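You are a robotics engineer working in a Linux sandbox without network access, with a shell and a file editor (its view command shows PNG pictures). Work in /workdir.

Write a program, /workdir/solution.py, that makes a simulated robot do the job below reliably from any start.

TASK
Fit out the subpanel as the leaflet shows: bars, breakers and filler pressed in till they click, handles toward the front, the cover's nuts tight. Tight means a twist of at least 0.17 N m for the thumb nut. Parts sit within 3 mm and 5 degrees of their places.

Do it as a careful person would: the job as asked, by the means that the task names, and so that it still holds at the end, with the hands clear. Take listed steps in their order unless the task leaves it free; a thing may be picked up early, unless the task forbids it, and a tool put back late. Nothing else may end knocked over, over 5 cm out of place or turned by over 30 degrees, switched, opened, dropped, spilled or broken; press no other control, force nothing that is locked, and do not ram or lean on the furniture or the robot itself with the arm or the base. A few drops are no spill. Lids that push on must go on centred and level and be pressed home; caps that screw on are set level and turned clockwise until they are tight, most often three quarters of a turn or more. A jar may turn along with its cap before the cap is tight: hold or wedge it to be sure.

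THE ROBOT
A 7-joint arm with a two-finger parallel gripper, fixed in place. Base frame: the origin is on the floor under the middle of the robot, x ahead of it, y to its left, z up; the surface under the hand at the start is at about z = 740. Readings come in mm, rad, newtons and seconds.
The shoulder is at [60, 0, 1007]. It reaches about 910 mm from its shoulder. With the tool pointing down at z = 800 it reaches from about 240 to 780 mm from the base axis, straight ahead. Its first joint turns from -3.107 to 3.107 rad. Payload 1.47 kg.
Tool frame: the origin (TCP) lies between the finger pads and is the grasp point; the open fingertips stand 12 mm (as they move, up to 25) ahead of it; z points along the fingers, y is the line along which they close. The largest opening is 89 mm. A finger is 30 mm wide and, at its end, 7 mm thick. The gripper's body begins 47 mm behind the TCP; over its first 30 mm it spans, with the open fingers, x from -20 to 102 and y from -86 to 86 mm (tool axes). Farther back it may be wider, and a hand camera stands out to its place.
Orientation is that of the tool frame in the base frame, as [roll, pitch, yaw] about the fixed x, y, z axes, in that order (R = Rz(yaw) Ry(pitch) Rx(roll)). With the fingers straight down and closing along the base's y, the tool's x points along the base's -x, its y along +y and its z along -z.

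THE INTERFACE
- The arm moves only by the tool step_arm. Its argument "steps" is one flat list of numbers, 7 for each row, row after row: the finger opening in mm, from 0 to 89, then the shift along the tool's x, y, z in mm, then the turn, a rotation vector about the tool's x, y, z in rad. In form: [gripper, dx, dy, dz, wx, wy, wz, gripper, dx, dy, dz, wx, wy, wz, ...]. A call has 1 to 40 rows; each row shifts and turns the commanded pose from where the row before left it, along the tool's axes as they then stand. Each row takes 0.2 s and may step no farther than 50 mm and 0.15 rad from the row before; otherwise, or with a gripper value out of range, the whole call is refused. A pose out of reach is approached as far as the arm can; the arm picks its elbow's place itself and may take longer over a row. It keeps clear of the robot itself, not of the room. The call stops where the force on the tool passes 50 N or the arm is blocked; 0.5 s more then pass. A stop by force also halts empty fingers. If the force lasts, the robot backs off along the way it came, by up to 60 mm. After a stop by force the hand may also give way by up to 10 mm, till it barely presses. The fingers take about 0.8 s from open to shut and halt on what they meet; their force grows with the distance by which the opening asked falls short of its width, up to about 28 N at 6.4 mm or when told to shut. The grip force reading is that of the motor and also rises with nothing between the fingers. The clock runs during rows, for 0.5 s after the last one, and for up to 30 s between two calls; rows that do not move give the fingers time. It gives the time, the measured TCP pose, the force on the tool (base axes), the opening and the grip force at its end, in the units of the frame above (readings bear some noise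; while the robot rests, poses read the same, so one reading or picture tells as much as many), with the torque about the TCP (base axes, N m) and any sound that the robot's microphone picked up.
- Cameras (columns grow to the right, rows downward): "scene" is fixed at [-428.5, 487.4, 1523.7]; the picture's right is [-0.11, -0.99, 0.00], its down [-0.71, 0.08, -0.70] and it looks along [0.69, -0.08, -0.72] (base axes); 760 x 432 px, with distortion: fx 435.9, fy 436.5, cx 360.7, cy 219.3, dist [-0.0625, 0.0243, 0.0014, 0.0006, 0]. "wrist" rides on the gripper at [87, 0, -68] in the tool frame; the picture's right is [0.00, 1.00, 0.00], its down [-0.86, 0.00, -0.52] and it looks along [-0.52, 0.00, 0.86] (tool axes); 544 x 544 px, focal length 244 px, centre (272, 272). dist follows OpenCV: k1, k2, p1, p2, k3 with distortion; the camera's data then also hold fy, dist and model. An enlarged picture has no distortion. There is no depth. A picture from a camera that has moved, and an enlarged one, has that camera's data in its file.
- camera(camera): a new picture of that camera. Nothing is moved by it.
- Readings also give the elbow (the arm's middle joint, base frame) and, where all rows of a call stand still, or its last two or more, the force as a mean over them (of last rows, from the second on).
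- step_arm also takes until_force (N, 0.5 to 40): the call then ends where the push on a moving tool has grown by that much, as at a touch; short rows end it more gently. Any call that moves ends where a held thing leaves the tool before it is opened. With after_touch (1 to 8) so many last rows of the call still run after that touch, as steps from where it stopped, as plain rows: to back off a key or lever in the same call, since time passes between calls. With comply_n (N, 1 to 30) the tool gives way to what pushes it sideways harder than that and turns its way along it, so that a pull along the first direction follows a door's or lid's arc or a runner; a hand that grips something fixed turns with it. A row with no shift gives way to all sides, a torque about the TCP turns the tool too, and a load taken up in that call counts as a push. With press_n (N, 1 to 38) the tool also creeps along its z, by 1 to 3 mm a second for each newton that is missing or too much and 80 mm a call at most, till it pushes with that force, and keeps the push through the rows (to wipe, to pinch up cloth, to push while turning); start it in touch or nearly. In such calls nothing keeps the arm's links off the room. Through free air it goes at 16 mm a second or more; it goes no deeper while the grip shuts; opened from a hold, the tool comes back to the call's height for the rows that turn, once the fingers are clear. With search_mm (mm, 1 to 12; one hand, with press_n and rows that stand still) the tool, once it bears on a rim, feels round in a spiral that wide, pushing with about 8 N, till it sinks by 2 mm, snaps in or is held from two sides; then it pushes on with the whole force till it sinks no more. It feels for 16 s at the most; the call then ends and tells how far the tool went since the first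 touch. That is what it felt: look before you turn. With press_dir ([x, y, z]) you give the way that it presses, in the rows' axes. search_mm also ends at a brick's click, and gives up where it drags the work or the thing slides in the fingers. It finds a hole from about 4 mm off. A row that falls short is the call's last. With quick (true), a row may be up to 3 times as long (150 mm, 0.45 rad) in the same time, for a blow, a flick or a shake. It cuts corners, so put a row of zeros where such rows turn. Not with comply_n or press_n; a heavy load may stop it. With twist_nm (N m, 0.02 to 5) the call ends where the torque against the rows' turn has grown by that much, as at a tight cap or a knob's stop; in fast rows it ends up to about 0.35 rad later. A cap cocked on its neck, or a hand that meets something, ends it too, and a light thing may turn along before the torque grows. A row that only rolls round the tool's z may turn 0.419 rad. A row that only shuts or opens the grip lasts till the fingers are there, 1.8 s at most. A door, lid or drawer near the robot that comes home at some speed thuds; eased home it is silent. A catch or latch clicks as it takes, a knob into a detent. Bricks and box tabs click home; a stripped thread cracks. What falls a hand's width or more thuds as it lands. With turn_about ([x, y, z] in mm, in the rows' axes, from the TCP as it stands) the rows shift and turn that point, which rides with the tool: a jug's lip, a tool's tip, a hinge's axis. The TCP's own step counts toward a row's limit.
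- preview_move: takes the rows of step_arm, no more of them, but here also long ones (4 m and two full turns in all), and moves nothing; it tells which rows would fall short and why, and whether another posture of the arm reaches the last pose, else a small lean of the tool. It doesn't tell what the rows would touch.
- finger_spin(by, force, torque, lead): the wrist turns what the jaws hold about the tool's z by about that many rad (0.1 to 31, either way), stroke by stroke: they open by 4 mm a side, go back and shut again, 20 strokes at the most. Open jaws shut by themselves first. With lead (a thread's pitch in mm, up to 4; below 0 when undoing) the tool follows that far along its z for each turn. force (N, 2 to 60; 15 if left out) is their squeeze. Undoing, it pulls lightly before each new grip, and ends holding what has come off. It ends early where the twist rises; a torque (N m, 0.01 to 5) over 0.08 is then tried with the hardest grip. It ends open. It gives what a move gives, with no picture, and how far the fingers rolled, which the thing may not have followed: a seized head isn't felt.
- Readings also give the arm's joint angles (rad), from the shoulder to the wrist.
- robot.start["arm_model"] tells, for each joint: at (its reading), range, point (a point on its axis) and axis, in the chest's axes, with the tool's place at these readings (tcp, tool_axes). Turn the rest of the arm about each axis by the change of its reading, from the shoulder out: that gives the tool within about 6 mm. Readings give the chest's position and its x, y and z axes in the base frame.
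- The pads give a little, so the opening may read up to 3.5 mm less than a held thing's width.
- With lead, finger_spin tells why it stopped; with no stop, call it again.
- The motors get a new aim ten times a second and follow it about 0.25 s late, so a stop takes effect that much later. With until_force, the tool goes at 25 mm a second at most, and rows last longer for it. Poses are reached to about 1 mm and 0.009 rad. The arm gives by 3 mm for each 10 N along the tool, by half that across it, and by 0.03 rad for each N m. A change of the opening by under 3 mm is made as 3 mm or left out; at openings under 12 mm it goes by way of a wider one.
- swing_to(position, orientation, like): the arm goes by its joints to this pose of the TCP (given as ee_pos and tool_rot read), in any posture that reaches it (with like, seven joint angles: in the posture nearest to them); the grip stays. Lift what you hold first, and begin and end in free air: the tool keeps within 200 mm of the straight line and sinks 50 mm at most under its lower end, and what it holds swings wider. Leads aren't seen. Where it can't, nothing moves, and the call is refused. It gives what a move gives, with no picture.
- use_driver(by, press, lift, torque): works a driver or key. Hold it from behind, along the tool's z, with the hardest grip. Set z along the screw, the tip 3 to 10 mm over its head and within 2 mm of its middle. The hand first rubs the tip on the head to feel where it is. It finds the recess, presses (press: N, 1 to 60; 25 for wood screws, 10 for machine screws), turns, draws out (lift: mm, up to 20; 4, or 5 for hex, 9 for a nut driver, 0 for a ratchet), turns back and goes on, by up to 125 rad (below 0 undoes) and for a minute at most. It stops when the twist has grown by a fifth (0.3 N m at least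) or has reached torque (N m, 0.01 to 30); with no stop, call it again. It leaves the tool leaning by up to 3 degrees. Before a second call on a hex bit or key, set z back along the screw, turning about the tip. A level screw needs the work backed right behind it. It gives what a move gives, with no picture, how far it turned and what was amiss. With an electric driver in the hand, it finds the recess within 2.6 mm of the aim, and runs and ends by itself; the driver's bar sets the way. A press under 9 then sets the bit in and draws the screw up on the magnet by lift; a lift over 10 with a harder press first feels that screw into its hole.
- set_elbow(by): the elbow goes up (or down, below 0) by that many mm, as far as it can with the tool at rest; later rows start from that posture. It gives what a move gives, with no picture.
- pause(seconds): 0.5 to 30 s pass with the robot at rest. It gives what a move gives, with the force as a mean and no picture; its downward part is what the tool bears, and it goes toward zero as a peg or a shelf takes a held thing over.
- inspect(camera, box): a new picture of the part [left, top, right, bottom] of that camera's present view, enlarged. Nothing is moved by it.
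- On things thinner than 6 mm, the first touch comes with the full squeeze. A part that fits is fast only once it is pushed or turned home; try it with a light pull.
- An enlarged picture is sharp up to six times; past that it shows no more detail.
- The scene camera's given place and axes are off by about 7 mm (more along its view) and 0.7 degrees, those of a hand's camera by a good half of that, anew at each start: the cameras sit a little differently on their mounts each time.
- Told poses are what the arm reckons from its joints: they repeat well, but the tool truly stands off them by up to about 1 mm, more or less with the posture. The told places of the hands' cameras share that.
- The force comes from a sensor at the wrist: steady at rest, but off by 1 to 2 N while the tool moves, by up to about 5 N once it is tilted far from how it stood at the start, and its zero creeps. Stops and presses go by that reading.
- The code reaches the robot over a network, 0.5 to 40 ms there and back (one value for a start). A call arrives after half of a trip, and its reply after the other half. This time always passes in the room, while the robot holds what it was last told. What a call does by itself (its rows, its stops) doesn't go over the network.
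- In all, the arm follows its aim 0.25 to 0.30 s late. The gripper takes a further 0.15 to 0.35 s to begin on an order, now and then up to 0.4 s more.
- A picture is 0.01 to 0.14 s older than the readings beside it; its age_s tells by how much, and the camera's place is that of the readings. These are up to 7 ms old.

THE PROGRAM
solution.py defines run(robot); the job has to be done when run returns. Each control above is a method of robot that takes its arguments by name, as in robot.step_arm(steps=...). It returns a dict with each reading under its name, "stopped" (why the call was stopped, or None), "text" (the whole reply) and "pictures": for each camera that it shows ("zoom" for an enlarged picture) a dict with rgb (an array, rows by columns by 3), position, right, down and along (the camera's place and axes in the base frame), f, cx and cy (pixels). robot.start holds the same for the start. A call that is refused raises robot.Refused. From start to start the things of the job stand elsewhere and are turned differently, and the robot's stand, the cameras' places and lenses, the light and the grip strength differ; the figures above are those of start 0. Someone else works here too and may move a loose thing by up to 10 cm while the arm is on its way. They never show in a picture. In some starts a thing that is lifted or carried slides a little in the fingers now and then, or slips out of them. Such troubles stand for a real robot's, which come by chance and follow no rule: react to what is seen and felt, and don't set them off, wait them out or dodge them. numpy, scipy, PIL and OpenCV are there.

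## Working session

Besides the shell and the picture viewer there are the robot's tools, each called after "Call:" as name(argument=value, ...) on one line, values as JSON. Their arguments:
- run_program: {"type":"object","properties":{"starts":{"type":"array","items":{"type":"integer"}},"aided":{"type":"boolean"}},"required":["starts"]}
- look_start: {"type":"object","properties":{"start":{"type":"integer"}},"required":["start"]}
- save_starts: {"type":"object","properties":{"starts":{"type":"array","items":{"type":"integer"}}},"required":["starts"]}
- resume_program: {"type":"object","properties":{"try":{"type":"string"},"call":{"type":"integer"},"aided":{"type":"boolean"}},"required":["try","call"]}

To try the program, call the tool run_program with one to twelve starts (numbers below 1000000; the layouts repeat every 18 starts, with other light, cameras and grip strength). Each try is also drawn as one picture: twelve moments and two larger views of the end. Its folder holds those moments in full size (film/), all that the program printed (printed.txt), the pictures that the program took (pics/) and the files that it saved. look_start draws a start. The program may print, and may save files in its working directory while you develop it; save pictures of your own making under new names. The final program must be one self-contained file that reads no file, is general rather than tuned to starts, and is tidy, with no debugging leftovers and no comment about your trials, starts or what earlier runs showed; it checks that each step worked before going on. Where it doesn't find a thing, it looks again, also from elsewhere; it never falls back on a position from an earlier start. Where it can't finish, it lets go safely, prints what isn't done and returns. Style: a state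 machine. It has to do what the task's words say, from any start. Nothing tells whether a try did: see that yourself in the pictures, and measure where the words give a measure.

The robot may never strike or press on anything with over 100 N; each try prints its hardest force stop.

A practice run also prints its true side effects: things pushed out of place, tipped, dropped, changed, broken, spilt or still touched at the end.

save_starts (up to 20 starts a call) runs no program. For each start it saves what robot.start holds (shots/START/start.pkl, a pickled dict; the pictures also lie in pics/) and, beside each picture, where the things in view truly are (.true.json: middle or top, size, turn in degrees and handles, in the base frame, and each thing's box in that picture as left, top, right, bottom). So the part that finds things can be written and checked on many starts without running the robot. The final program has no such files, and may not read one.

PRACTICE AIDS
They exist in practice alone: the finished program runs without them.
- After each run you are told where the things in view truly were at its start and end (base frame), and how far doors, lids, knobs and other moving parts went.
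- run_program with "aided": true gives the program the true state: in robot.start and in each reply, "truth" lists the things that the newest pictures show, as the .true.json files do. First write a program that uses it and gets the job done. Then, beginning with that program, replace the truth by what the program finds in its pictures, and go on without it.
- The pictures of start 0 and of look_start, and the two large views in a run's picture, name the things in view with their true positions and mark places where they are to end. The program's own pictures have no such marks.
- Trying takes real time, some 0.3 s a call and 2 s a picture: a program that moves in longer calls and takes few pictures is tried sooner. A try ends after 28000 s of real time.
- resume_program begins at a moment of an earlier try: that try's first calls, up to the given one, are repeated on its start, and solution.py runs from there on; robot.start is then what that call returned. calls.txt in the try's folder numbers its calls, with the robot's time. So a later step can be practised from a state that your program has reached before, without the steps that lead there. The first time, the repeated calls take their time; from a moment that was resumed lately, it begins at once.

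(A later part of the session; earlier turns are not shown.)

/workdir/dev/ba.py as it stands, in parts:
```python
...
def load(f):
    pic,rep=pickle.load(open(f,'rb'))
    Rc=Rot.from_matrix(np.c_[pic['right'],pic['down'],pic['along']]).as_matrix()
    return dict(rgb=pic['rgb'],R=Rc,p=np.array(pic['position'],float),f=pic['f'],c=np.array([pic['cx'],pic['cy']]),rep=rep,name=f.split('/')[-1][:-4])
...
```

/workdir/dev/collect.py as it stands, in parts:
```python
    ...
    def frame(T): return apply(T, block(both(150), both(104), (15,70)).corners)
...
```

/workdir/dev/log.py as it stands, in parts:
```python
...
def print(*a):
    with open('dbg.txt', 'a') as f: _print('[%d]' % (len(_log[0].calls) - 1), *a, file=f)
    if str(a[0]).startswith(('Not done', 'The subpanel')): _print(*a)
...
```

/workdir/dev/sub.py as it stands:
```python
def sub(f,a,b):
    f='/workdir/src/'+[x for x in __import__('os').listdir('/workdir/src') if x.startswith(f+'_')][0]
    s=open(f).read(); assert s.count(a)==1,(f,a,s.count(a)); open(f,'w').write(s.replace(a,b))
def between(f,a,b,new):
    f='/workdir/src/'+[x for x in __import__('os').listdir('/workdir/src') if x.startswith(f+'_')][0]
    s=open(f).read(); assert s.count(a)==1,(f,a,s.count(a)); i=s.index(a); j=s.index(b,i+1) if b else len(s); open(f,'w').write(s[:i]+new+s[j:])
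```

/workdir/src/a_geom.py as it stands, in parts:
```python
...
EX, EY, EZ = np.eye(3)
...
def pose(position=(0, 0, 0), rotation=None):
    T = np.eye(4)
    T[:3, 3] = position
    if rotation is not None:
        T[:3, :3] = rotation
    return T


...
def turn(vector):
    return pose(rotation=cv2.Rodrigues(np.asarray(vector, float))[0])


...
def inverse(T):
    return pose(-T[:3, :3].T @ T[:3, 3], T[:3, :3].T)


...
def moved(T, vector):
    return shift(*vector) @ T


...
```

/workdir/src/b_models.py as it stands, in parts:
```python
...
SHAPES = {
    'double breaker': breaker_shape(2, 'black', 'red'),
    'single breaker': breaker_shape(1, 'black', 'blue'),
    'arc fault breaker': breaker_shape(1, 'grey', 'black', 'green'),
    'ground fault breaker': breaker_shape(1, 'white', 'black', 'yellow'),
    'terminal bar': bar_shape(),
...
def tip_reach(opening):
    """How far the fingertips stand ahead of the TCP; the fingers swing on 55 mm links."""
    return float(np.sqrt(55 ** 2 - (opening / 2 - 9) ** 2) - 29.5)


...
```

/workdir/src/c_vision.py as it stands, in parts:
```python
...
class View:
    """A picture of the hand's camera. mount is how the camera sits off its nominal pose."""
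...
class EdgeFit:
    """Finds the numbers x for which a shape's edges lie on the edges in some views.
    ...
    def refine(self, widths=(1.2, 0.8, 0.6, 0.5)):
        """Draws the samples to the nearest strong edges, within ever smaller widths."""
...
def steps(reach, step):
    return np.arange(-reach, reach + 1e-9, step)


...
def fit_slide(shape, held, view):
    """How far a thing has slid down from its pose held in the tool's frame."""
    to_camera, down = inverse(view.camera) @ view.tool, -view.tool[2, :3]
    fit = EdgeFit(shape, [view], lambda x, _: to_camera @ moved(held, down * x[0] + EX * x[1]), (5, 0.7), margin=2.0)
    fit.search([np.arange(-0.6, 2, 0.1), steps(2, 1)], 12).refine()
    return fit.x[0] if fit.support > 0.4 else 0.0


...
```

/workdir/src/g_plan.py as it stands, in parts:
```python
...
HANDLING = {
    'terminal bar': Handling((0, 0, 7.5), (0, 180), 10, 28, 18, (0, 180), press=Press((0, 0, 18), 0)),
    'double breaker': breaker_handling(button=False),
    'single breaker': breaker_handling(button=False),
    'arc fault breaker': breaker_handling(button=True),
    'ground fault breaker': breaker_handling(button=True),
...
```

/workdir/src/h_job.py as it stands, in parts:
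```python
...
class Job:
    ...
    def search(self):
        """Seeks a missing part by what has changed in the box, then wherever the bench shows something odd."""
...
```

```bash
cd /workdir; cat src/c_vision.py; cat /tmp/ev.py
```

```text
# ---------------------------------------------------------------- pictures

BENCH_TINT = np.array([0.18, 0.0, -0.42])
SHADE = 0.4  # how much darker an upright face is than a level one
PAINTS = {
    'wood': lambda light, yellow, red: (ramp(yellow, 0.18, 0.3) * ramp(yellow, 0.75, 0.62) * ramp(light, -1.0, -0.7)
                                        * ramp(yellow - red, 0.07, 0.14) * ramp(red, -0.05, 0.05)),
    'black': lambda light, yellow, red: ramp(light, -0.1, -0.55),
    'grey': lambda light, yellow, red: ramp(light, -0.65, -0.35) * ramp(light, 0.22, 0.05) * ramp(yellow, 0.35, 0.2),
    'white': lambda light, yellow, red: ramp(light, 0.0, 0.22) * ramp(yellow, 0.35, 0.2),
    'metal': lambda light, yellow, red: ramp(light, -0.9, -0.5) * ramp(yellow, 0.35, 0.2),
    'yellow': lambda light, yellow, red: ramp(yellow, 0.42, 0.7),
    'blue': lambda light, yellow, red: ramp(yellow, -0.08, -0.35),
    'red': lambda light, yellow, red: ramp(red, 0.25, 0.6),
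    'green': lambda light, yellow, red: ramp(red, -0.08, -0.3),
}


class View:
    """A picture of the hand's camera. mount is how the camera sits off its nominal pose."""

    def __init__(self, picture, tool, opening, mount):
        self.rgb = np.ascontiguousarray(picture['rgb'][..., :3])
        self.camera = tool @ CAMERA @ mount
        self.f = float(picture['f'])
        self.centre = np.array([picture['cx'], picture['cy']], float) - 0.5
        self.tool, self.opening = tool, round(opening)
        self.size = np.array(self.rgb.shape[1::-1])
        self.hand = np.minimum(cv2.distanceTransform(1 - self.draw_hand(), cv2.DIST_L2, 3), 1e4) * 110 / self.f
        self.smooth = cv2.GaussianBlur(self.rgb.astype(np.float32), (0, 0), 0.8) + 14
        self.logs = np.log(self.smooth)

    @cached_property
    def colours(self):
        """Each pixel's brightness against the bench's, its yellowness and its redness."""
        red, green, blue = np.moveaxis(self.logs, 2, 0)
        bench = (red - blue > 0.25) & (red > green) & (red - green < 0.35) & ~self.hand_mask()
        usual = np.median(self.logs[bench], axis=0) if bench.mean() > 0.02 else self.logs.mean() + BENCH_TINT
        red, green, blue = np.moveaxis(self.logs - usual + BENCH_TINT, 2, 0)
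        return np.dstack([green, green - blue, red - green]).astype(np.float32)

    @cached_property
    def wood(self):
        return cv2.morphologyEx(PAINTS['wood'](*np.moveaxis(self.colours, 2, 0)), cv2.MORPH_OPEN, np.ones((3, 3)))

    def pixels(self, local):
        """The pixels of points given in the camera's frame."""
        return self.centre + self.f * local[..., :2] / np.maximum(local[..., 2:], 1.0)

    def project(self, points):
        return self.pixels(apply(inverse(self.camera), points))

    def inside(self, pixels, border=3):
        return ((pixels > border) & (pixels < self.size - 1 - border)).all(-1)

    def outline(self, T, corners):
        """The outline of a convex solid in the picture, for drawing with 3 bits of fraction."""
        pixels = np.clip(self.project(apply(T, corners)), -4000, 4000)
        return cv2.convexHull(np.round(pixels * 8).astype(np.int32))

    def draw(self, canvas, T, shape, value=1):
        for piece in shape.pieces:
            if apply(inverse(self.camera) @ T, piece.corners)[:, 2].min() > 1:
                cv2.fillConvexPoly(canvas, self.outline(T, piece.corners), value, shift=3)
        return canvas

    def blank(self):
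        return np.zeros(self.rgb.shape[:2], np.uint8)

    def draw_hand(self):
        mask = self.draw(self.blank(), self.tool, finger_shape(self.opening))
        mask[max(0, int(self.centre[1] + 0.72 * self.f)):] = 1
        return mask

    def hand_mask(self, margin=4.0):
        """Where the hand hides the view; the margin is in mm at the fingertips."""
        return self.hand <= margin

    def shows(self, shape, T, points, others=(), margin=3.0):
        """Which points of a shape at T are in the picture and hidden by nothing."""
        placed = apply(T, points)
        pixels = self.project(placed)
        shown = self.inside(pixels)
        column, row = np.round(pixels[shown]).astype(int).T
        shown[shown] = self.hand[row, column] > margin
        for solid, where in [(shape, T), *others]:
            to_solid = inverse(where)
            if shown.any():
                shown[shown] = ~solid.hides(apply(to_solid, self.camera[:3, 3]), apply(to_solid, placed[shown]))
        return shown


def sample(image, pixels, border=0):
    """The image's values at an array of pixels (rows x columns x 2)."""
    pixels = pixels.astype(np.float32)
    return cv2.remap(image, pixels[..., 0], pixels[..., 1], cv2.INTER_LINEAR,
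                     borderMode=cv2.BORDER_CONSTANT, borderValue=(border,) * 3)


def plan_grid(frame, xs, ys, cell, z=0.0):
    """Base-frame points of a raster that lies level in frame; columns run along x."""
    x, y = np.meshgrid(np.arange(*xs, cell), np.arange(*ys, cell))
    return apply(frame, np.stack([x, y, np.full_like(x, z, dtype=float)], -1))


# ---------------------------------------------------------------- fitting a shape to edges

class EdgeFit:
    """Finds the numbers x for which a shape's edges lie on the edges in some views.

    place(x, view) gives the shape's pose in that view's camera frame; x starts at 0, and
    spread is how far each number is expected to be off."""

    STEP = 0.5

    def __init__(self, shape, views, place, spread, others=(), margin=3.0):
        self.shape, self.views, self.place, self.others = shape, views, place, others
        self.spread = np.asarray(spread, float)
        self.x = np.zeros(len(spread))
        self.margin = margin
        self.support = self.seen = 0.0
        self.information = np.eye(len(spread))

    def visible(self, view, T):
        """The weight of each edge sample in this view, 0 where it is hidden, and its tone."""
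        shape = self.shape
        sight = inverse(T)[:3, 3] - shape.points
        sight /= np.linalg.norm(sight, axis=1)[:, None]
        a, b = (sight * shape.left).sum(1), (sight * shape.right).sum(1)
        inner = shape.solid & (np.minimum(a, b) > 0.05)
        weights = shape.weights * np.where(inner, 0.5, 1.0) * (np.maximum(a, b) > np.where(shape.solid, 0.02, 0.25))
        facing = weights > 0
        weights[facing] *= view.shows(shape, view.camera @ T, shape.points[facing], self.others, self.margin)
        return weights, shape.tones * ~inner

    def measure(self, reach):
        """Edge strength across each visible sample, and how x moves the sample that way."""
        found = []
        n = int(reach / self.STEP) + 2
        for view in self.views:
            T = self.place(self.x, view)
            weights, tones = self.visible(view, T)
            i = np.flatnonzero(weights)
            if len(i) < 5:
                continue
            points = self.shape.points[i]
            local = apply(T, points)
            pixels = view.pixels(local)
            along = view.pixels(apply(T, points + self.shape.tangents[i])) - pixels
            length = np.linalg.norm(along, axis=1)[:, None] + 1e-9
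            across = along[:, ::-1] * (1, -1) / length
            scale = view.f / local[:, 2:]
            slopes = [((view.pixels(apply(self.place(self.x + d, view), points)) - pixels) * across / scale).sum(1)
                      for d in np.diag(self.spread * 1e-3)]
            line = pixels[:, None] + (across * scale)[:, None] * (np.arange(-n, n + 1) * self.STEP)[:, None]
            values = sum(sample(view.smooth, line + k * along[:, None]) for k in (-0.7, 0, 0.7))
            around = ndimage.uniform_filter1d(values.mean(2), 25, axis=1)[:, 1:-1] + 1
            rise = (values[:, 2:] - values[:, :-2]) * (np.maximum(1, 1.5 / scale) / around)[..., None]
            outward = ((view.pixels(apply(T, points + self.shape.outward[i])) - pixels) * across).sum(1)
            likely = rise.sum(2) * (outward * tones[i])[:, None] <= 0
            strength = np.linalg.norm(rise, axis=2) * likely * view.inside(line[:, 1:-1], 2)
            found.append((strength, np.array(slopes).T * 1e3, weights[i] * np.minimum(1, 2 * length / scale)[:, 0]))
        return [np.concatenate(part) for part in zip(*found)] if found else None

    def search(self, axes, reach):
        """Tries a grid of changes, given in spreads as one list of values for each number."""
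        found = self.measure(reach)
        if found is None:
            return self
        strength, slopes, weights = found
        every = slice(None, None, len(weights) // 600 + 1)
        merit = ndimage.maximum_filter1d(strength / (strength + 0.15), 3, axis=1)[every]
        merit = np.pad(merit * weights[every, None], ((0, 0), (1, 1)))
        axes = list(axes) + [[0]] * (len(self.x) - len(axes))
        grid = np.array(list(itertools.product(*axes)), np.float32)
        totals = []
        for chunk in np.array_split(grid, len(grid) // 2000 + 1):
            bins = np.rint(chunk @ slopes[every].T.astype(np.float32) / self.STEP).astype(int) + merit.shape[1] // 2
            totals.append(merit[np.arange(len(merit)), np.clip(bins, 0, merit.shape[1] - 1)].sum(1))
        self.x = self.x + grid[np.argmax(np.concatenate(totals))] * self.spread
        return self

    def refine(self, widths=(1.2, 0.8, 0.6, 0.5)):
        """Draws the samples to the nearest strong edges, within ever smaller widths."""
        for width in widths:
            found = self.measure(3 * width + 0.5)
            if found is None:
                self.support = self.seen = 0.0
                break
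            strength, slopes, weights = found
            before, here, after = strength[:, :-2], strength[:, 1:-1], strength[:, 2:]
            offsets = (np.arange(here.shape[1]) - here.shape[1] // 2) * self.STEP
            offsets = offsets + self.STEP * (after - before) / (2 * np.maximum(2 * here - before - after, 1e-6))
            merit = np.where((here >= before) & (here > after), here ** 2 / (here ** 2 + 0.08 ** 2), 0)
            change, rows = np.zeros(len(self.x)), np.arange(len(weights))
            for _ in range(5):
                miss = offsets - (slopes @ change)[:, None]
                pull = merit * np.exp(-0.5 * (miss / width) ** 2)
                best = (pull * np.sqrt(here)).argmax(1)
                w = weights * pull[rows, best] / width ** 2
                self.information = slopes.T @ (slopes * w[:, None]) + np.eye(len(change))
                change = np.linalg.solve(self.information, slopes.T @ (w * offsets[rows, best]) - self.x / self.spread)
            self.x = self.x + change * self.spread
            self.seen = weights.sum()
            self.support = float(weights @ pull.max(1) / self.seen)
        return self


def steps(reach, step):
    return np.arange(-reach, reach + 1e-9, step)


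def slide(T, shape, x):
    """T shifted along the bench, turned about the shape's middle and raised."""
    middle = apply(T, shape.middle)
    return flat(*(middle + (x[0], x[1], x[3])), x[2]) @ moved(T, -middle)


def fit_resting(shape, T, views, others=(), reach=5.0, lift=0.15):
    """The pose of a thing that rests near T, and the fit that gave it."""
    fit = EdgeFit(shape, views, lambda x, view: inverse(view.camera) @ slide(T, shape, x),
                  (reach, reach, reach / shape.radius, lift), others)
    if reach > 6:
        fit.search([steps(1, 0.125)] * 3, 2.4 * reach)
    fit.search([steps(min(1, 4 / reach), 0.8 / reach)] * 3 + [steps(1, 0.25) if lift > 1 else [0]], 10).refine()
    return slide(T, shape, fit.x), fit


def fit_free(shape, T, views, others=()):
    """The pose of a thing that lies near T at any angle, and the fit that gave it."""
    def place(x):
        return T @ shift(*shape.middle) @ twist(x) @ shift(*-shape.middle)

    spread = [3] * 3 + [4 / shape.radius] * 3
    fit = EdgeFit(shape, views, lambda x, view: inverse(view.camera) @ place(x), spread, others)
    fit.refine((2.2, 1.6, 1.2, 0.8, 0.6, 0.5))
    return place(fit.x), fit


def fit_slide(shape, held, view):
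    """How far a thing has slid down from its pose held in the tool's frame."""
    to_camera, down = inverse(view.camera) @ view.tool, -view.tool[2, :3]
    fit = EdgeFit(shape, [view], lambda x, _: to_camera @ moved(held, down * x[0] + EX * x[1]), (5, 0.7), margin=2.0)
    fit.search([np.arange(-0.6, 2, 0.1), steps(2, 1)], 12).refine()
    return fit.x[0] if fit.support > 0.4 else 0.0


# ---------------------------------------------------------------- finding the box

def spot_box(view):
    """The box's rough pose, by the dark pan, white strip and holders on its grey floor, and a score."""
    cell, half = 3.0, 56
    x, y = np.meshgrid(*[np.arange(-half, half + 1) * cell] * 2)
    points = plan_grid(shift(*view.camera[:2, 3]), both(600), both(600), cell, BENCH_Z + 18)
    pixels = view.project(points)
    light = sample(view.logs.mean(2), pixels, 4.5) - 4.5
    yellow = view.logs[..., 0] - view.logs[..., 2] > 0.4
    grey, wood = (sample(np.float32(~view.hand_mask() & mask), pixels) for mask in (~yellow, yellow))
    best = (0.0, None)
    for yaw in np.arange(0, 360, 4) * DEG:
        u, v = x * np.cos(yaw) + y * np.sin(yaw), y * np.cos(yaw) - x * np.sin(yaw)
        pattern = np.zeros(x.shape, np.float32)
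        pattern[(abs(u) < 108) & (v > -17) & (v < 69)] = -0.7
        pattern[(abs(u) < 102) & (v > -31) & (v < -18)] = 0.8
        pattern[(abs(abs(u) - HOLDER_X) < 45) & (abs(v - HOLDER_Y) < 9)] = -0.6
        floor = np.float32((abs(u) < 122) & (abs(v) < 78))
        apron = np.float32((abs(u) < 90) & (v > -140) & (v < -125))
        pattern = (pattern - pattern[floor > 0].mean()) * floor
        match, total, squares, greys, woods = (cv2.matchTemplate(a, b, cv2.TM_CCORR) for a, b in (
            (light, pattern), (light, floor), (light ** 2, floor), (grey, floor), (wood, apron)))
        variance = np.maximum(squares - total ** 2 / floor.sum(), 0.02 * floor.sum())
        score = match / np.sqrt(variance * (pattern ** 2).sum()) * (greys / floor.sum()) ** 2
        score *= np.minimum(1, 0.4 + woods / apron.sum())
        row, column = np.unravel_index(score.argmax(), score.shape)
        if score[row, column] > best[0]:
            best = (float(score[row, column]), flat(*points[row + half, column + half, :2], BENCH_Z, yaw))
    return best[1], best[0]


def sight_box(near, view):
    """The box's pose in a view's camera frame, the weights of its errors, and the edges' support."""
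    rough = inverse(view.camera) @ fit_resting(BOX, near, [view], reach=14, lift=5)[0]
    spread = np.array([4, 4, 4, 0.012, 0.012, 0.012])
    fit = EdgeFit(BOX, [view], lambda x, _: rough @ twist(x), spread, margin=6).refine((1.0, 0.7, 0.5))
    doubt = 10 * np.linalg.inv(fit.information) * np.outer(spread, spread) + np.diag([0.3] * 3 + [8e-4] * 3) ** 2
    return rough @ twist(fit.x), np.linalg.inv(np.linalg.cholesky(doubt)), fit.support


def calibrate(near, views):
    """The panel's pose, the camera's mount and the typical misfit, from views of the empty box."""
    sightings = [(view, *sight_box(near, view)) for view in views]
    sightings = [sighting for sighting in sightings if sighting[-1] > 0.45]
    if len(sightings) < 5:
        return near, np.eye(4), np.inf
    panel = flat(*near[:2, 3], BENCH_Z, heading(near[:3, 0]))
    spread = np.array([20, 20, 0.1, 1.5, 4, 4, 4, 0.007, 0.007, 0.007])

    def misses(x):
        found = [x / spread]
        for view, seen, weights, _ in sightings:
            miss = inverse(seen) @ inverse(view.tool @ CAMERA @ twist(x[4:])) @ slide(panel, BOX, x)
            found.append(weights @ np.r_[miss[:3, 3], rotation_vector(miss)])
        return np.concatenate(found)

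    x = least_squares(misses, np.zeros(len(spread)), x_scale=spread, loss='soft_l1', f_scale=1.5).x
    return slide(panel, BOX, x), twist(x[4:]), float(np.abs(misses(x)[len(x):]).mean())
exec(open('/workdir/dev/lib.py').read())
S=pickle.load(open('/tmp/held.pkl','rb'))
def view(c): return View(dict(c['pic'],rgb=cv2.imdecode(c['pic']['rgb'],cv2.IMREAD_COLOR)),c['tool'],c['gap'],c['mount'])
def fit3(shape,held,view):
    to_camera, down = inverse(view.camera) @ view.tool, -view.tool[2, :3]
    tips=EZ*(tip_reach(view.opening)-5)
    def place(x): return shift(*(down*x[0]+EX*x[1]+tips))@turn(EY*x[2])@moved(held,-tips)
    fits=[]
    for s in (0,3,6,9):
        f=EdgeFit(shape,[view],lambda x,_:to_camera@place(x+(s,0,0)),(2.5,1.0,0.03),margin=2.0)
        f.search([steps(0.8,0.2),steps(1.5,0.5),steps(2,0.5)],7).refine()
        fits.append((f.support,f.x+(s,0,0)))
    return fits
if __name__=='__main__':
  for c in S:
    F=fit3(SHAPES[c['kind']],c['held'],view(c)); b=max(F,key=lambda f:f[0])
    c['F']=F
    if b[1][0]>2.2 or c['old']>2.2 or c['old']<-1.5 or (c['truth'] is not None and c['truth'][1]>HANDLING[c['kind']].bears+1.5 and not c['hemmed']):
        print(c['run'][2:],c['n'],c['kind'][:8],'old',c['old'],'truth',None if c['truth'] is None else c['truth'].round(1),c['note'],'best',round(b[0],2),(b[1]*(1,1,57)).round(1),'at0',round(F[0][0],2),(F[0][1]*(1,1,57)).round(1))
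  for k in SHAPES:
    X=np.array([max(c['F'],key=lambda f:f[0])[1]*(1,1,57) for c in S if c['kind']==k]); X=X[X[:,0]<2.2]
    print(k,len(X),X.mean(0).round(1),X.std(0).round(1))
```

```bash
cd /workdir; cat src/d_arm.py; cat dev/sub.py
```

```text
# ---------------------------------------------------------------- the arm

class Setback(Exception):
    """A step didn't work out."""


class NoWay(Setback):
    """A move was not made, because it can't be."""


LEEWAY = 0.08       # by which a joint may pass the range that plans keep to


class Kinematics:
    """The arm's joints, in postures with the elbow about upright."""

    LOW = np.array([-2.3, -1.0, -1.0, 0.65, -2.2, -0.8, -2.93])
    HIGH = np.array([2.3, 1.6, 1.0, 3.0, 2.2, 2.6, 2.93])

    def __init__(self, start):
        model = start['arm_model']
        chest = pose(start['chest position'], np.transpose(start['chest axes']))
        self.at = np.array(model['at'])
        self.points = apply(chest, model['point'])
        self.axes = np.array([unit(chest[:3, :3] @ axis) for axis in model['axis']])
        self.tool = chest @ pose(model['tcp'], Rotation.from_matrix(np.transpose(model['tool_axes'])).as_matrix())
        self.shoulder = self.points[0]

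    def chain(self, joints):
        """The tool's pose, and a point and the axis of each joint."""
        R, t, points, axes = np.eye(3), np.zeros(3), [], []
        for point, axis, angle in zip(self.points, self.axes, joints - self.at):
            points.append(R @ point + t)
            axes.append(R @ axis)
            R = R @ cv2.Rodrigues(axis * angle)[0]
            t = points[-1] - R @ point
        return pose(t, R) @ self.tool, np.array(points), np.array(axes)

    def solve(self, T, near=None, leeway=0.0):
        """The joints for a pose, well within their ranges, or None. With leeway they may come closer to the ends."""
        if near is None:
            joints = np.array([heading(T[:3, 3] - 200 * T[:3, 2] - self.shoulder), 0.2, 0, 1.7, 0, 1.2, 0])
            joints[6] = heading(self.chain(joints)[0][:3, :3].T @ T[:3, 0])
        else:
            joints = np.array(near, float)
        for step in range(30):
            now, points, axes = self.chain(joints)
            error = np.r_[(T - now)[:3, 3] / 300, cv2.Rodrigues(T[:3, :3] @ now[:3, :3].T)[0].ravel()]
            if near is None and step == 5:
                joints[6] = (joints[6] + np.pi) % (2 * np.pi) - np.pi
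            if np.abs(error).max() < 1e-3 and step > 5:
                return joints if ((joints > self.LOW - leeway) & (joints < self.HIGH + leeway)).all() else None
            excess = joints[6] - np.clip(joints[6], -2.8, 2.8)
            wish = -np.array([0, 0, joints[2], 0, joints[4], 0, excess]) * (step < 12)
            ease = np.array([1, 1, 0.05, 1, 0.5, 1, 0.005 if excess and step >= 5 else 1])
            J = np.vstack([np.cross(axes, now[:3, 3] - points).T / 300, axes.T])
            change = wish + ease * (J.T @ np.linalg.solve(J * ease @ J.T + 1e-5 * np.eye(6), error - J @ wish))
            joints += change * min(1, 0.6 / (np.abs(change).max() + 1e-9))
        return None

    def reach_spare(self, T):
        """About how much farther out than T the arm reaches."""
        shoulder = apply(inverse(T), self.shoulder)
        return 638 - np.hypot(np.hypot(*shoulder[:2]) - 76, shoulder[2] + 247)

    def balls(self, joints):
        """The tool's pose, and the centres and radii of balls that hold the forearm and wrist."""
        T, points, axes = self.chain(joints)
        forearm = np.linspace(points[3], points[5], 6)[:5]
        wrist = points[5] + np.outer(both(22), axes[5])
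        housing = apply(T, np.outer((-165, -215, -260), EZ))
        return T, np.vstack([forearm, wrist, housing]), np.repeat((75, 56, 47), (5, 2, 3))

    @staticmethod
    def between(start, goal, step):
        """The postures on the way between two others, so close that no part of the arm goes much over a step."""
        way = np.abs(goal - start) @ (800, 700, 400, 550, 300, 350, 240)
        return np.linspace(start, goal, int(way / step) + 3)[1:-1]

    def straight(self, start, goal):
        """Postures from one to another, so many that a tool that tilts keeps to the line between them; or None."""
        a, b = self.chain(start)[0], self.chain(goal)[0]
        way = np.linspace(start, goal, 9)
        tilt = np.linalg.norm(np.diff([self.chain(joints)[0][:3, 2] for joints in way], axis=0), axis=1).sum()
        shares = np.linspace(0, 1, 2 + int(tilt / 0.45))[1:-1]
        vias = [self.solve(pose(a[:3, 3] + share * (b - a)[:3, 3], self.chain(joints)[0][:3, :3]), joints, LEEWAY)
                for share, joints in zip(shares, start + np.outer(shares, goal - start))]
        return None if any(via is None for via in vias) else [start, *vias, goal]

    @staticmethod
    def effort(start, goal):
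        """How much the wrist has to turn between two postures, and how cramped it is in the second."""
        return (np.abs(goal - start) @ (0, 0, 0.5, 0, 0.3, 0, 0.4)
                + ramp(abs(goal[6]), 2.3, 2.9) + ramp(abs(goal[4]), 1.5, 2.2) + 2 * ramp(abs(goal[5]), 0.45, 0.1))

    def outward(self, point):
        return level(heading(point - self.shoulder))


class Arm:
    """The robot's controls, with its latest readings."""

    def __init__(self, robot):
        self.robot = robot
        self.kinematics = Kinematics(robot.start)
        self.mount = np.eye(4)
        self.grip = OPEN
        self.clicks = self.pops = 0     # how often a part was heard to click home, and to come loose
        self.width = None               # of the thing in the fingers
        self.note(robot.start)
        self.lens = View(robot.start['pictures']['wrist'], self.tool, self.opening, self.mount)

    def note(self, reply):
        self.tool = pose(reply['ee_pos'], Rotation.from_euler('xyz', reply['tool_rot']).as_matrix())
        self.joints = np.array(reply['joint angles'])
        self.force, self.moment = np.array(reply['wrist_force']), np.array(reply['moment'])
        self.opening = reply['finger_gap']
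        self.stopped = reply['stopped']
        heard = ' '.join(line for line in reply['text'].splitlines() if line.startswith('heard'))
        self.clicks += heard.count('snap') + heard.count('click')
        self.pops += heard.count('pop')

    def call(self, control, **arguments):
        try:
            self.note(getattr(self.robot, control)(**arguments))
        except self.robot.Refused as refusal:
            raise NoWay(f'{control} was refused: {refusal}') from None
        if self.width and (self.opening < self.width - 4.5 or 'left the tool' in str(self.stopped)):
            self.width = None
            raise Setback('the thing slipped out of the fingers')

    def rows(self, rows, **options):
        for first in range(0, len(rows), 40):
            steps = [float(v) for row in rows[first:first + 40] for v in (self.grip, *row)]
            self.call('step_arm', steps=steps, **options)
            if self.stopped:
                break

    def stay(self, rows, **options):
        self.rows(np.zeros((rows, 6)), **options)

    def jaws(self, opening):
        self.grip, self.width = float(np.clip(opening, 0, OPEN)), None
        self.stay(1)

    def grasp(self, width):
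        """Shuts the fingers on a thing of this width. From then on, losing it is a setback."""
        self.jaws(0)
        if not -4.5 < self.opening - width < 3:
            raise Setback('the fingers did not close on the thing as they should')
        self.width = width

    def line(self, T, step=40.0, **options):
        """Moves straight by the difference between T and where the tool stands."""
        change = inverse(self.tool) @ T
        travel, spin = change[:3, 3], rotation_vector(change)
        n = int(max(np.linalg.norm(travel) / step, np.linalg.norm(spin) / 0.12)) + 1
        self.rows([np.r_[turn(-spin * i / n)[:3, :3] @ travel, spin] / n for i in range(n)], **options)

    def off(self, T):
        """How far the tool is from T; a turn counts as the way it makes at 80 mm."""
        change = inverse(self.tool) @ T
        return max(np.linalg.norm(change[:3, 3]), 80 * np.linalg.norm(rotation_vector(change)))

    def settle(self, T, point=(0, 0, 0), within=0.3):
        """Goes to T in free air and corrects till a point of the tool's frame is where it belongs."""
        if self.off(T) > within:
            self.line(T)
        for _ in range(4):
            error = apply(T, point) - apply(self.tool, point)
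            if self.stopped or np.linalg.norm(error) < within:
                break
            self.line(moved(self.tool, error))
        if self.stopped or self.off(T) > 5:
            raise Setback(f'the hand did not get there ({self.stopped})')

    def ease(self, T, point, idle):
        """Like settle, but where the force differs sideways from its idle reading, the tool gives way instead.
        Tells whether it did."""
        touched = False
        for _ in range(4):
            push = (self.force - idle) * (1, 1, 0)
            touched |= np.linalg.norm(push) > 1.3
            error = 0.35 * push if touched else (apply(T, point) - apply(self.tool, point)) * (1, 1, 0)
            if np.linalg.norm(error) < 0.3:
                break
            self.line(moved(self.tool, error))
        return touched

    def roll(self, angle, step=0.4, lead=0.0, **options):
        """Turns about the tool's z, and goes along it by lead for each turn."""
        n = int(abs(angle) / step) + 1
        self.rows([np.r_[EZ * lead / (2 * np.pi), EZ] * angle / n] * n, **options)

    def sink(self, T, step, force=4.0):
        """Goes down to T unless it touches something on the way; tells whether it did."""
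        self.line(T, step, until_force=force)
        return bool(self.stopped)

    def press(self, force, rows=8, **options):
        """Pushes straight down."""
        self.stay(rows, press_n=force, press_dir=(-self.tool[2, :3]).tolist(), **options)

    def swing(self, T, joints):
        """Goes to T by the joints; where the robot refuses that, by rows along the same way."""
        try:
            self.call('swing_to', position=T[:3, 3].tolist(), like=joints.tolist(),
                      orientation=Rotation.from_matrix(T[:3, :3]).as_euler('xyz').tolist())
        except NoWay:
            print('  swing refused')  #dbg
            way = self.kinematics.between(self.joints, joints, 30)
            stops = [self.tool] + [self.kinematics.chain(posture)[0] for posture in way] + [T]
            changes = [inverse(a) @ b for a, b in zip(stops, stops[1:])]
            self.rows([np.r_[change[:3, 3], rotation_vector(change)] for change in changes])
        if self.stopped:
            raise Setback(f'the arm was stopped ({self.stopped})')
        if self.off(T) > 8:
            raise NoWay('the arm fell short')

    def look(self, points=None):
        """A picture of the hand's camera, enlarged to take in the given points."""
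        self.call('pause', seconds=0.5)
        if points is None:
            reply = self.robot.camera(camera='wrist')
        else:
            width = self.lens.size.min()
            pixels = np.clip(self.lens.pixels(apply(inverse(self.tool @ CAMERA @ self.mount), points)), 0, width)
            side = int(np.clip(np.ptp(pixels, axis=0).max(), width / 4, width))
            corner = np.clip((pixels.min(0) + pixels.max(0) - side) / 2, 0, width - side).astype(int)
            reply = self.robot.inspect(camera='wrist', box=np.r_[corner, corner + side].tolist())
        return View(next(iter(reply['pictures'].values())), self.tool, self.opening, self.mount)


def aiming(target, distance, side, lean=-CAMERA_PITCH):
    """The hand's pose in which its camera has the target in the middle of its picture."""
    T = leaning(side, lean)
    return moved(T, target - apply(T @ CAMERA, EZ * distance))
def sub(f,a,b):
    f='/workdir/src/'+[x for x in __import__('os').listdir('/workdir/src') if x.startswith(f+'_')][0]
    s=open(f).read(); assert s.count(a)==1,(f,a,s.count(a)); open(f,'w').write(s.replace(a,b))
def between(f,a,b,new):
    f='/workdir/src/'+[x for x in __import__('os').listdir('/workdir/src') if x.startswith(f+'_')][0]
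    s=open(f).read(); assert s.count(a)==1,(f,a,s.count(a)); i=s.index(a); j=s.index(b,i+1) if b else len(s); open(f,'w').write(s[:i]+new+s[j:])
```

```bash
cd /workdir; cp -r src /tmp/src_v7; cat > /tmp/ed.py <<'EOF'
exec(open('/workdir/dev/sub.py').read())
between('c','def fit_slide(','\n\n# -----','''def fit_slide(shape, held, view):
    """How far a thing has slid down from its pose held in the tool's frame. It may have tipped a little, too."""
    to_camera, down, tips = inverse(view.camera) @ view.tool, -view.tool[2, :3], EZ * (tip_reach(view.opening) - 5)

    def fit_near(depth):
        def place(x, _):
            return to_camera @ pose(tips + down * (depth + x[0]) + EX * x[1]) @ turn(EY * x[2]) @ moved(held, -tips)

        fit = EdgeFit(shape, [view], place, (2.5, 1.0, 0.03), margin=2.0)
        fit.search([steps(0.8, 0.2), steps(1.5, 0.5), steps(2, 0.5)], 7).refine()
        return fit.support - 0.08 * (depth > 0), depth + fit.x[0]

    support, slid = max(map(fit_near, (0, 3, 6, 9)))
    return slid if support > 0.38 else 0.0
''')
EOF
python /tmp/ed.py; grep -n "^def pose" -A8 src/a_geom.py; ./build.sh dev/log.py; cat > /tmp/ev2.py <<'EOF'
exec(open('/workdir/dev/lib.py').read())
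import time
S=pickle.load(open('/tmp/held.pkl','rb'))
def view(c): return View(dict(c['pic'],rgb=cv2.imdecode(c['pic']['rgb'],cv2.IMREAD_COLOR)),c['tool'],c['gap'],c['mount'])
t=time.time()
for c in S:
    c['new']=s=fit_slide(SHAPES[c['kind']],c['held'],view(c))
    if s>2.2 or c['old']>2.2 or c['old']<-1.5 or (c['truth'] is not None and c['truth'][1]>HANDLING[c['kind']].bears+1.5 and not c['hemmed']):
        print(c['run'][2:],c['n'],c['kind'][:8],'old',c['old'],'new',round(s,1),'truth',None if c['truth'] is None else c['truth'].round(1),c['note'])
print(len(S),(time.time()-t)/len(S))
for k in SHAPES:
    X=np.array([(c['new'],c['old']) for c in S if c['kind']==k]); X=X[X[:,0]<2.2]
    print(k,len(X),X.mean(0).round(1),X.std(0).round(1),X.max(0).round(1))
EOF
python /tmp/ev2.py
```

```text
30:def pose(position=(0, 0, 0), rotation=None):
31-    T = np.eye(4)
32-    T[:3, 3] = position
33-    if rotation is not None:
34-        T[:3, :3] = rotation
35-    return T
36-
37-
38-def shift(x=0.0, y=0.0, z=0.0):
2416 solution.py
8_start21 524 ground f old -0.3 new 0.3 truth [0.3 3.7] 
8_start22 174 terminal old 1.9 new 2.3 truth [0.4 2.5] 
8_start24 273 double b old 6.6 new 6.6 truth [0.6 5.9] 
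8_start24 459 single b old 6.0 new 6.1 truth [ 0.7 12.1] 
8_start30 145 terminal old 4.2 new 4.2 truth [0.1 6.4] 
8_start30 602 single b old 3.9 new 4.1 truth [-1.7  3.5] 
8_start30 766 panel co old 6.9 new 0.0 truth [0.4 4.2] 
8_start31 548 arc faul old 0.2 new 0.4 truth [0.1 5.5] 
8_start32 315 arc faul old 4.1 new 3.5 truth [-0.   3.5] 
8_start32 966 filler p old 2.3 new 1.9 truth [-0.1  0.8] 
9_start31 622 single b old 4.8 new 4.1 truth [1.4 4.1] 
9_start34 256 double b old 7.6 new 6.9 truth [-0.7  7.1] 
9_start34 648 thumb nu old -1.6 new -2.1 truth [-0.   4.4] 
9_start35 420 single b old 2.7 new 2.1 truth [-0.9  1.1] 
9_start38 466 arc faul old -3.4 new 8.4 truth [1.7 7.3] setback
9_start38 563 arc faul old 8.4 new 8.3 truth None setback
9_start38 1330 filler p old 2.7 new 2.9 truth [0.4 2.1] 
9_start39 124 terminal old 3.1 new 3.3 truth [0.4 2.6] 
9_start39 342 arc faul old 5.2 new 5.3 truth [0.4 4.9] 
9_start39 445 single b old 1.9 new 2.3 truth [-0.8  0.9] 
9_start39 612 single b old 5.0 new 2.2 truth [ 0.2 11.1] 
9_start39 673 panel co old 5.0 new 4.9 truth [-0.8  2.3] 
9_start39 825 thumb nu old 0.2 new 0.0 truth [-0.3  8.9] 
180 0.036306414339277476
double breaker 14 [1.3 1.3] [0.5 0.5] [2. 2.]
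single breaker 25 [1.2 1.3] [0.7 1. ] [2.2 5. ]
arc fault breaker 29 [0.4 0.6] [0.8 0.7] [1.7 1.7]
ground fault breaker 14 [0.3 0.3] [0.6 0.7] [1.3 1.5]
terminal bar 29 [1.4 1. ] [0.4 0.4] [2.2 1.8]
thumb nut 28 [-1.  -0.6] [0.4 0.3] [0.  0.2]
filler plate 13 [0.8 0.7] [0.8 0.8] [1.9 2.3]
panel cover 13 [1.1 1.7] [0.5 1.5] [1.7 6.9]
```

```bash
cd /workdir; cat > /tmp/ev3.py <<'EOF'
exec(open('/workdir/dev/lib.py').read())
S=pickle.load(open('/tmp/held.pkl','rb'))
def view(c): return View(dict(c['pic'],rgb=cv2.imdecode(c['pic']['rgb'],cv2.IMREAD_COLOR)),c['tool'],c['gap'],c['mount'])
def A(shape, held, view):
    to_camera, down = inverse(view.camera) @ view.tool, -view.tool[2, :3]
    fit = EdgeFit(shape, [view], lambda x, _: to_camera @ moved(held, down * x[0] + EX * x[1]), (5, 0.7), margin=2.0)
    fit.search([np.arange(-0.2, 2, 0.1), steps(2, 1)], 12).refine()
    return fit.x[0], fit.support
def B(shape, held, view):
    to_camera, down, tips = inverse(view.camera) @ view.tool, -view.tool[2, :3], EZ * (tip_reach(view.opening) - 5)
    fit = EdgeFit(shape, [view], lambda x, _: to_camera @ pose(tips + down * x[0] + EX * x[1]) @ turn(EY * x[2]) @ moved(held, -tips), (5, 0.7,0.025), margin=2.0)
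    fit.search([np.arange(-0.2, 2, 0.1), steps(2, 1), steps(2,0.5)], 12).refine()
    return fit.x[0], fit.support
for c in S:
    v=view(c); c['A']=A(SHAPES[c['kind']],c['held'],v); c['B']=B(SHAPES[c['kind']],c['held'],v)
    if max(c['A'][0],c['B'][0],c['old'])>2.2 or c['old']<-1.5 or (c['truth'] is not None and c['truth'][1]>HANDLING[c['kind']].bears+1.5 and not c['hemmed']):
        print(c['run'][2:],c['n'],c['kind'][:8],'old',c['old'],'A',np.round(c['A'],2),'B',np.round(c['B'],2),'truth',None if c['truth'] is None else c['truth'].round(1),c['hemmed'],HANDLING[c['kind']].bears)
EOF
python /tmp/ev3.py
```

```text
8_start21 524 ground f old -0.3 A [-0.31  0.66] B [0.35 0.64] truth [0.3 3.7] False 1.5
8_start24 273 double b old 6.6 A [6.58 0.61] B [6.54 0.61] truth [0.6 5.9] False 1.5
8_start24 459 single b old 6.0 A [6.04 0.68] B [6.01 0.68] truth [ 0.7 12.1] False 1.5
8_start30 145 terminal old 4.2 A [4.2  0.85] B [4.13 0.85] truth [0.1 6.4] False 1.5
8_start30 602 single b old 3.9 A [3.91 0.63] B [4.16 0.65] truth [-1.7  3.5] False 1.5
8_start30 766 panel co old 6.9 A [6.9  0.46] B [6.83 0.46] truth [0.4 4.2] False 1.5
8_start31 548 arc faul old 0.2 A [0.18 0.7 ] B [0.13 0.7 ] truth [0.1 5.5] False 1.5
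8_start32 315 arc faul old 4.1 A [4.09 0.6 ] B [3.49 0.7 ] truth [-0.   3.5] False 1.5
8_start32 966 filler p old 2.3 A [2.32 0.58] B [2.12 0.6 ] truth [-0.1  0.8] False 2.0
9_start31 622 single b old 4.8 A [4.8  0.63] B [4.11 0.72] truth [1.4 4.1] False 1.5
9_start34 256 double b old 7.6 A [7.6  0.63] B [7.57 0.62] truth [-0.7  7.1] False 1.5
9_start34 648 thumb nu old -1.6 A [-1.75  0.74] B [-1.7   0.75] truth [-0.   4.4] False 7.0
9_start35 420 single b old 2.7 A [2.65 0.62] B [2.15 0.68] truth [-0.9  1.1] False 1.5
9_start38 466 arc faul old -3.4 A [8.75 0.62] B [8.33 0.73] truth [1.7 7.3] False 1.5
9_start38 563 arc faul old 8.4 A [8.41 0.66] B [8.3  0.67] truth None False 1.5
9_start38 1330 filler p old 2.7 A [2.68 0.52] B [2.67 0.55] truth [0.4 2.1] False 2.0
9_start39 124 terminal old 3.1 A [3.05 0.83] B [3.24 0.84] truth [0.4 2.6] False 1.5
9_start39 342 arc faul old 5.2 A [5.25 0.68] B [5.36 0.69] truth [0.4 4.9] False 1.5
9_start39 445 single b old 1.9 A [1.94 0.68] B [2.27 0.67] truth [-0.8  0.9] False 1.5
9_start39 612 single b old 5.0 A [4.99 0.6 ] B [2.4  0.61] truth [ 0.2 11.1] True 1.5
9_start39 673 panel co old 5.0 A [4.96 0.52] B [4.9  0.52] truth [-0.8  2.3] False 1.5
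9_start39 825 thumb nu old 0.2 A [0.3  0.76] B [0.3  0.76] truth [-0.3  8.9] False 7.0
```

```bash
cd /workdir; cp /tmp/src_v7/c_vision.py src/c_vision.py; cat > /tmp/ed.py <<'EOF'
exec(open('/workdir/dev/sub.py').read())
sub('c','np.arange(-0.6, 2, 0.1), steps(2, 1)','np.arange(-0.2, 2, 0.1), steps(2, 1)')
EOF
python /tmp/ed.py; ./build.sh dev/log.py; diff -r src /tmp/src_v7; df -h /workdir | tail -1; du -sh runs
```

```text
2408 solution.py
diff -r src/c_vision.py /tmp/src_v7/c_vision.py
245c245
<     fit.search([np.arange(-0.2, 2, 0.1), steps(2, 1)], 12).refine()
---
>     fit.search([np.arange(-0.6, 2, 0.1), steps(2, 1)], 12).refine()
/dev/vda        252G   12G   70G  14% /
9.6G	runs
```

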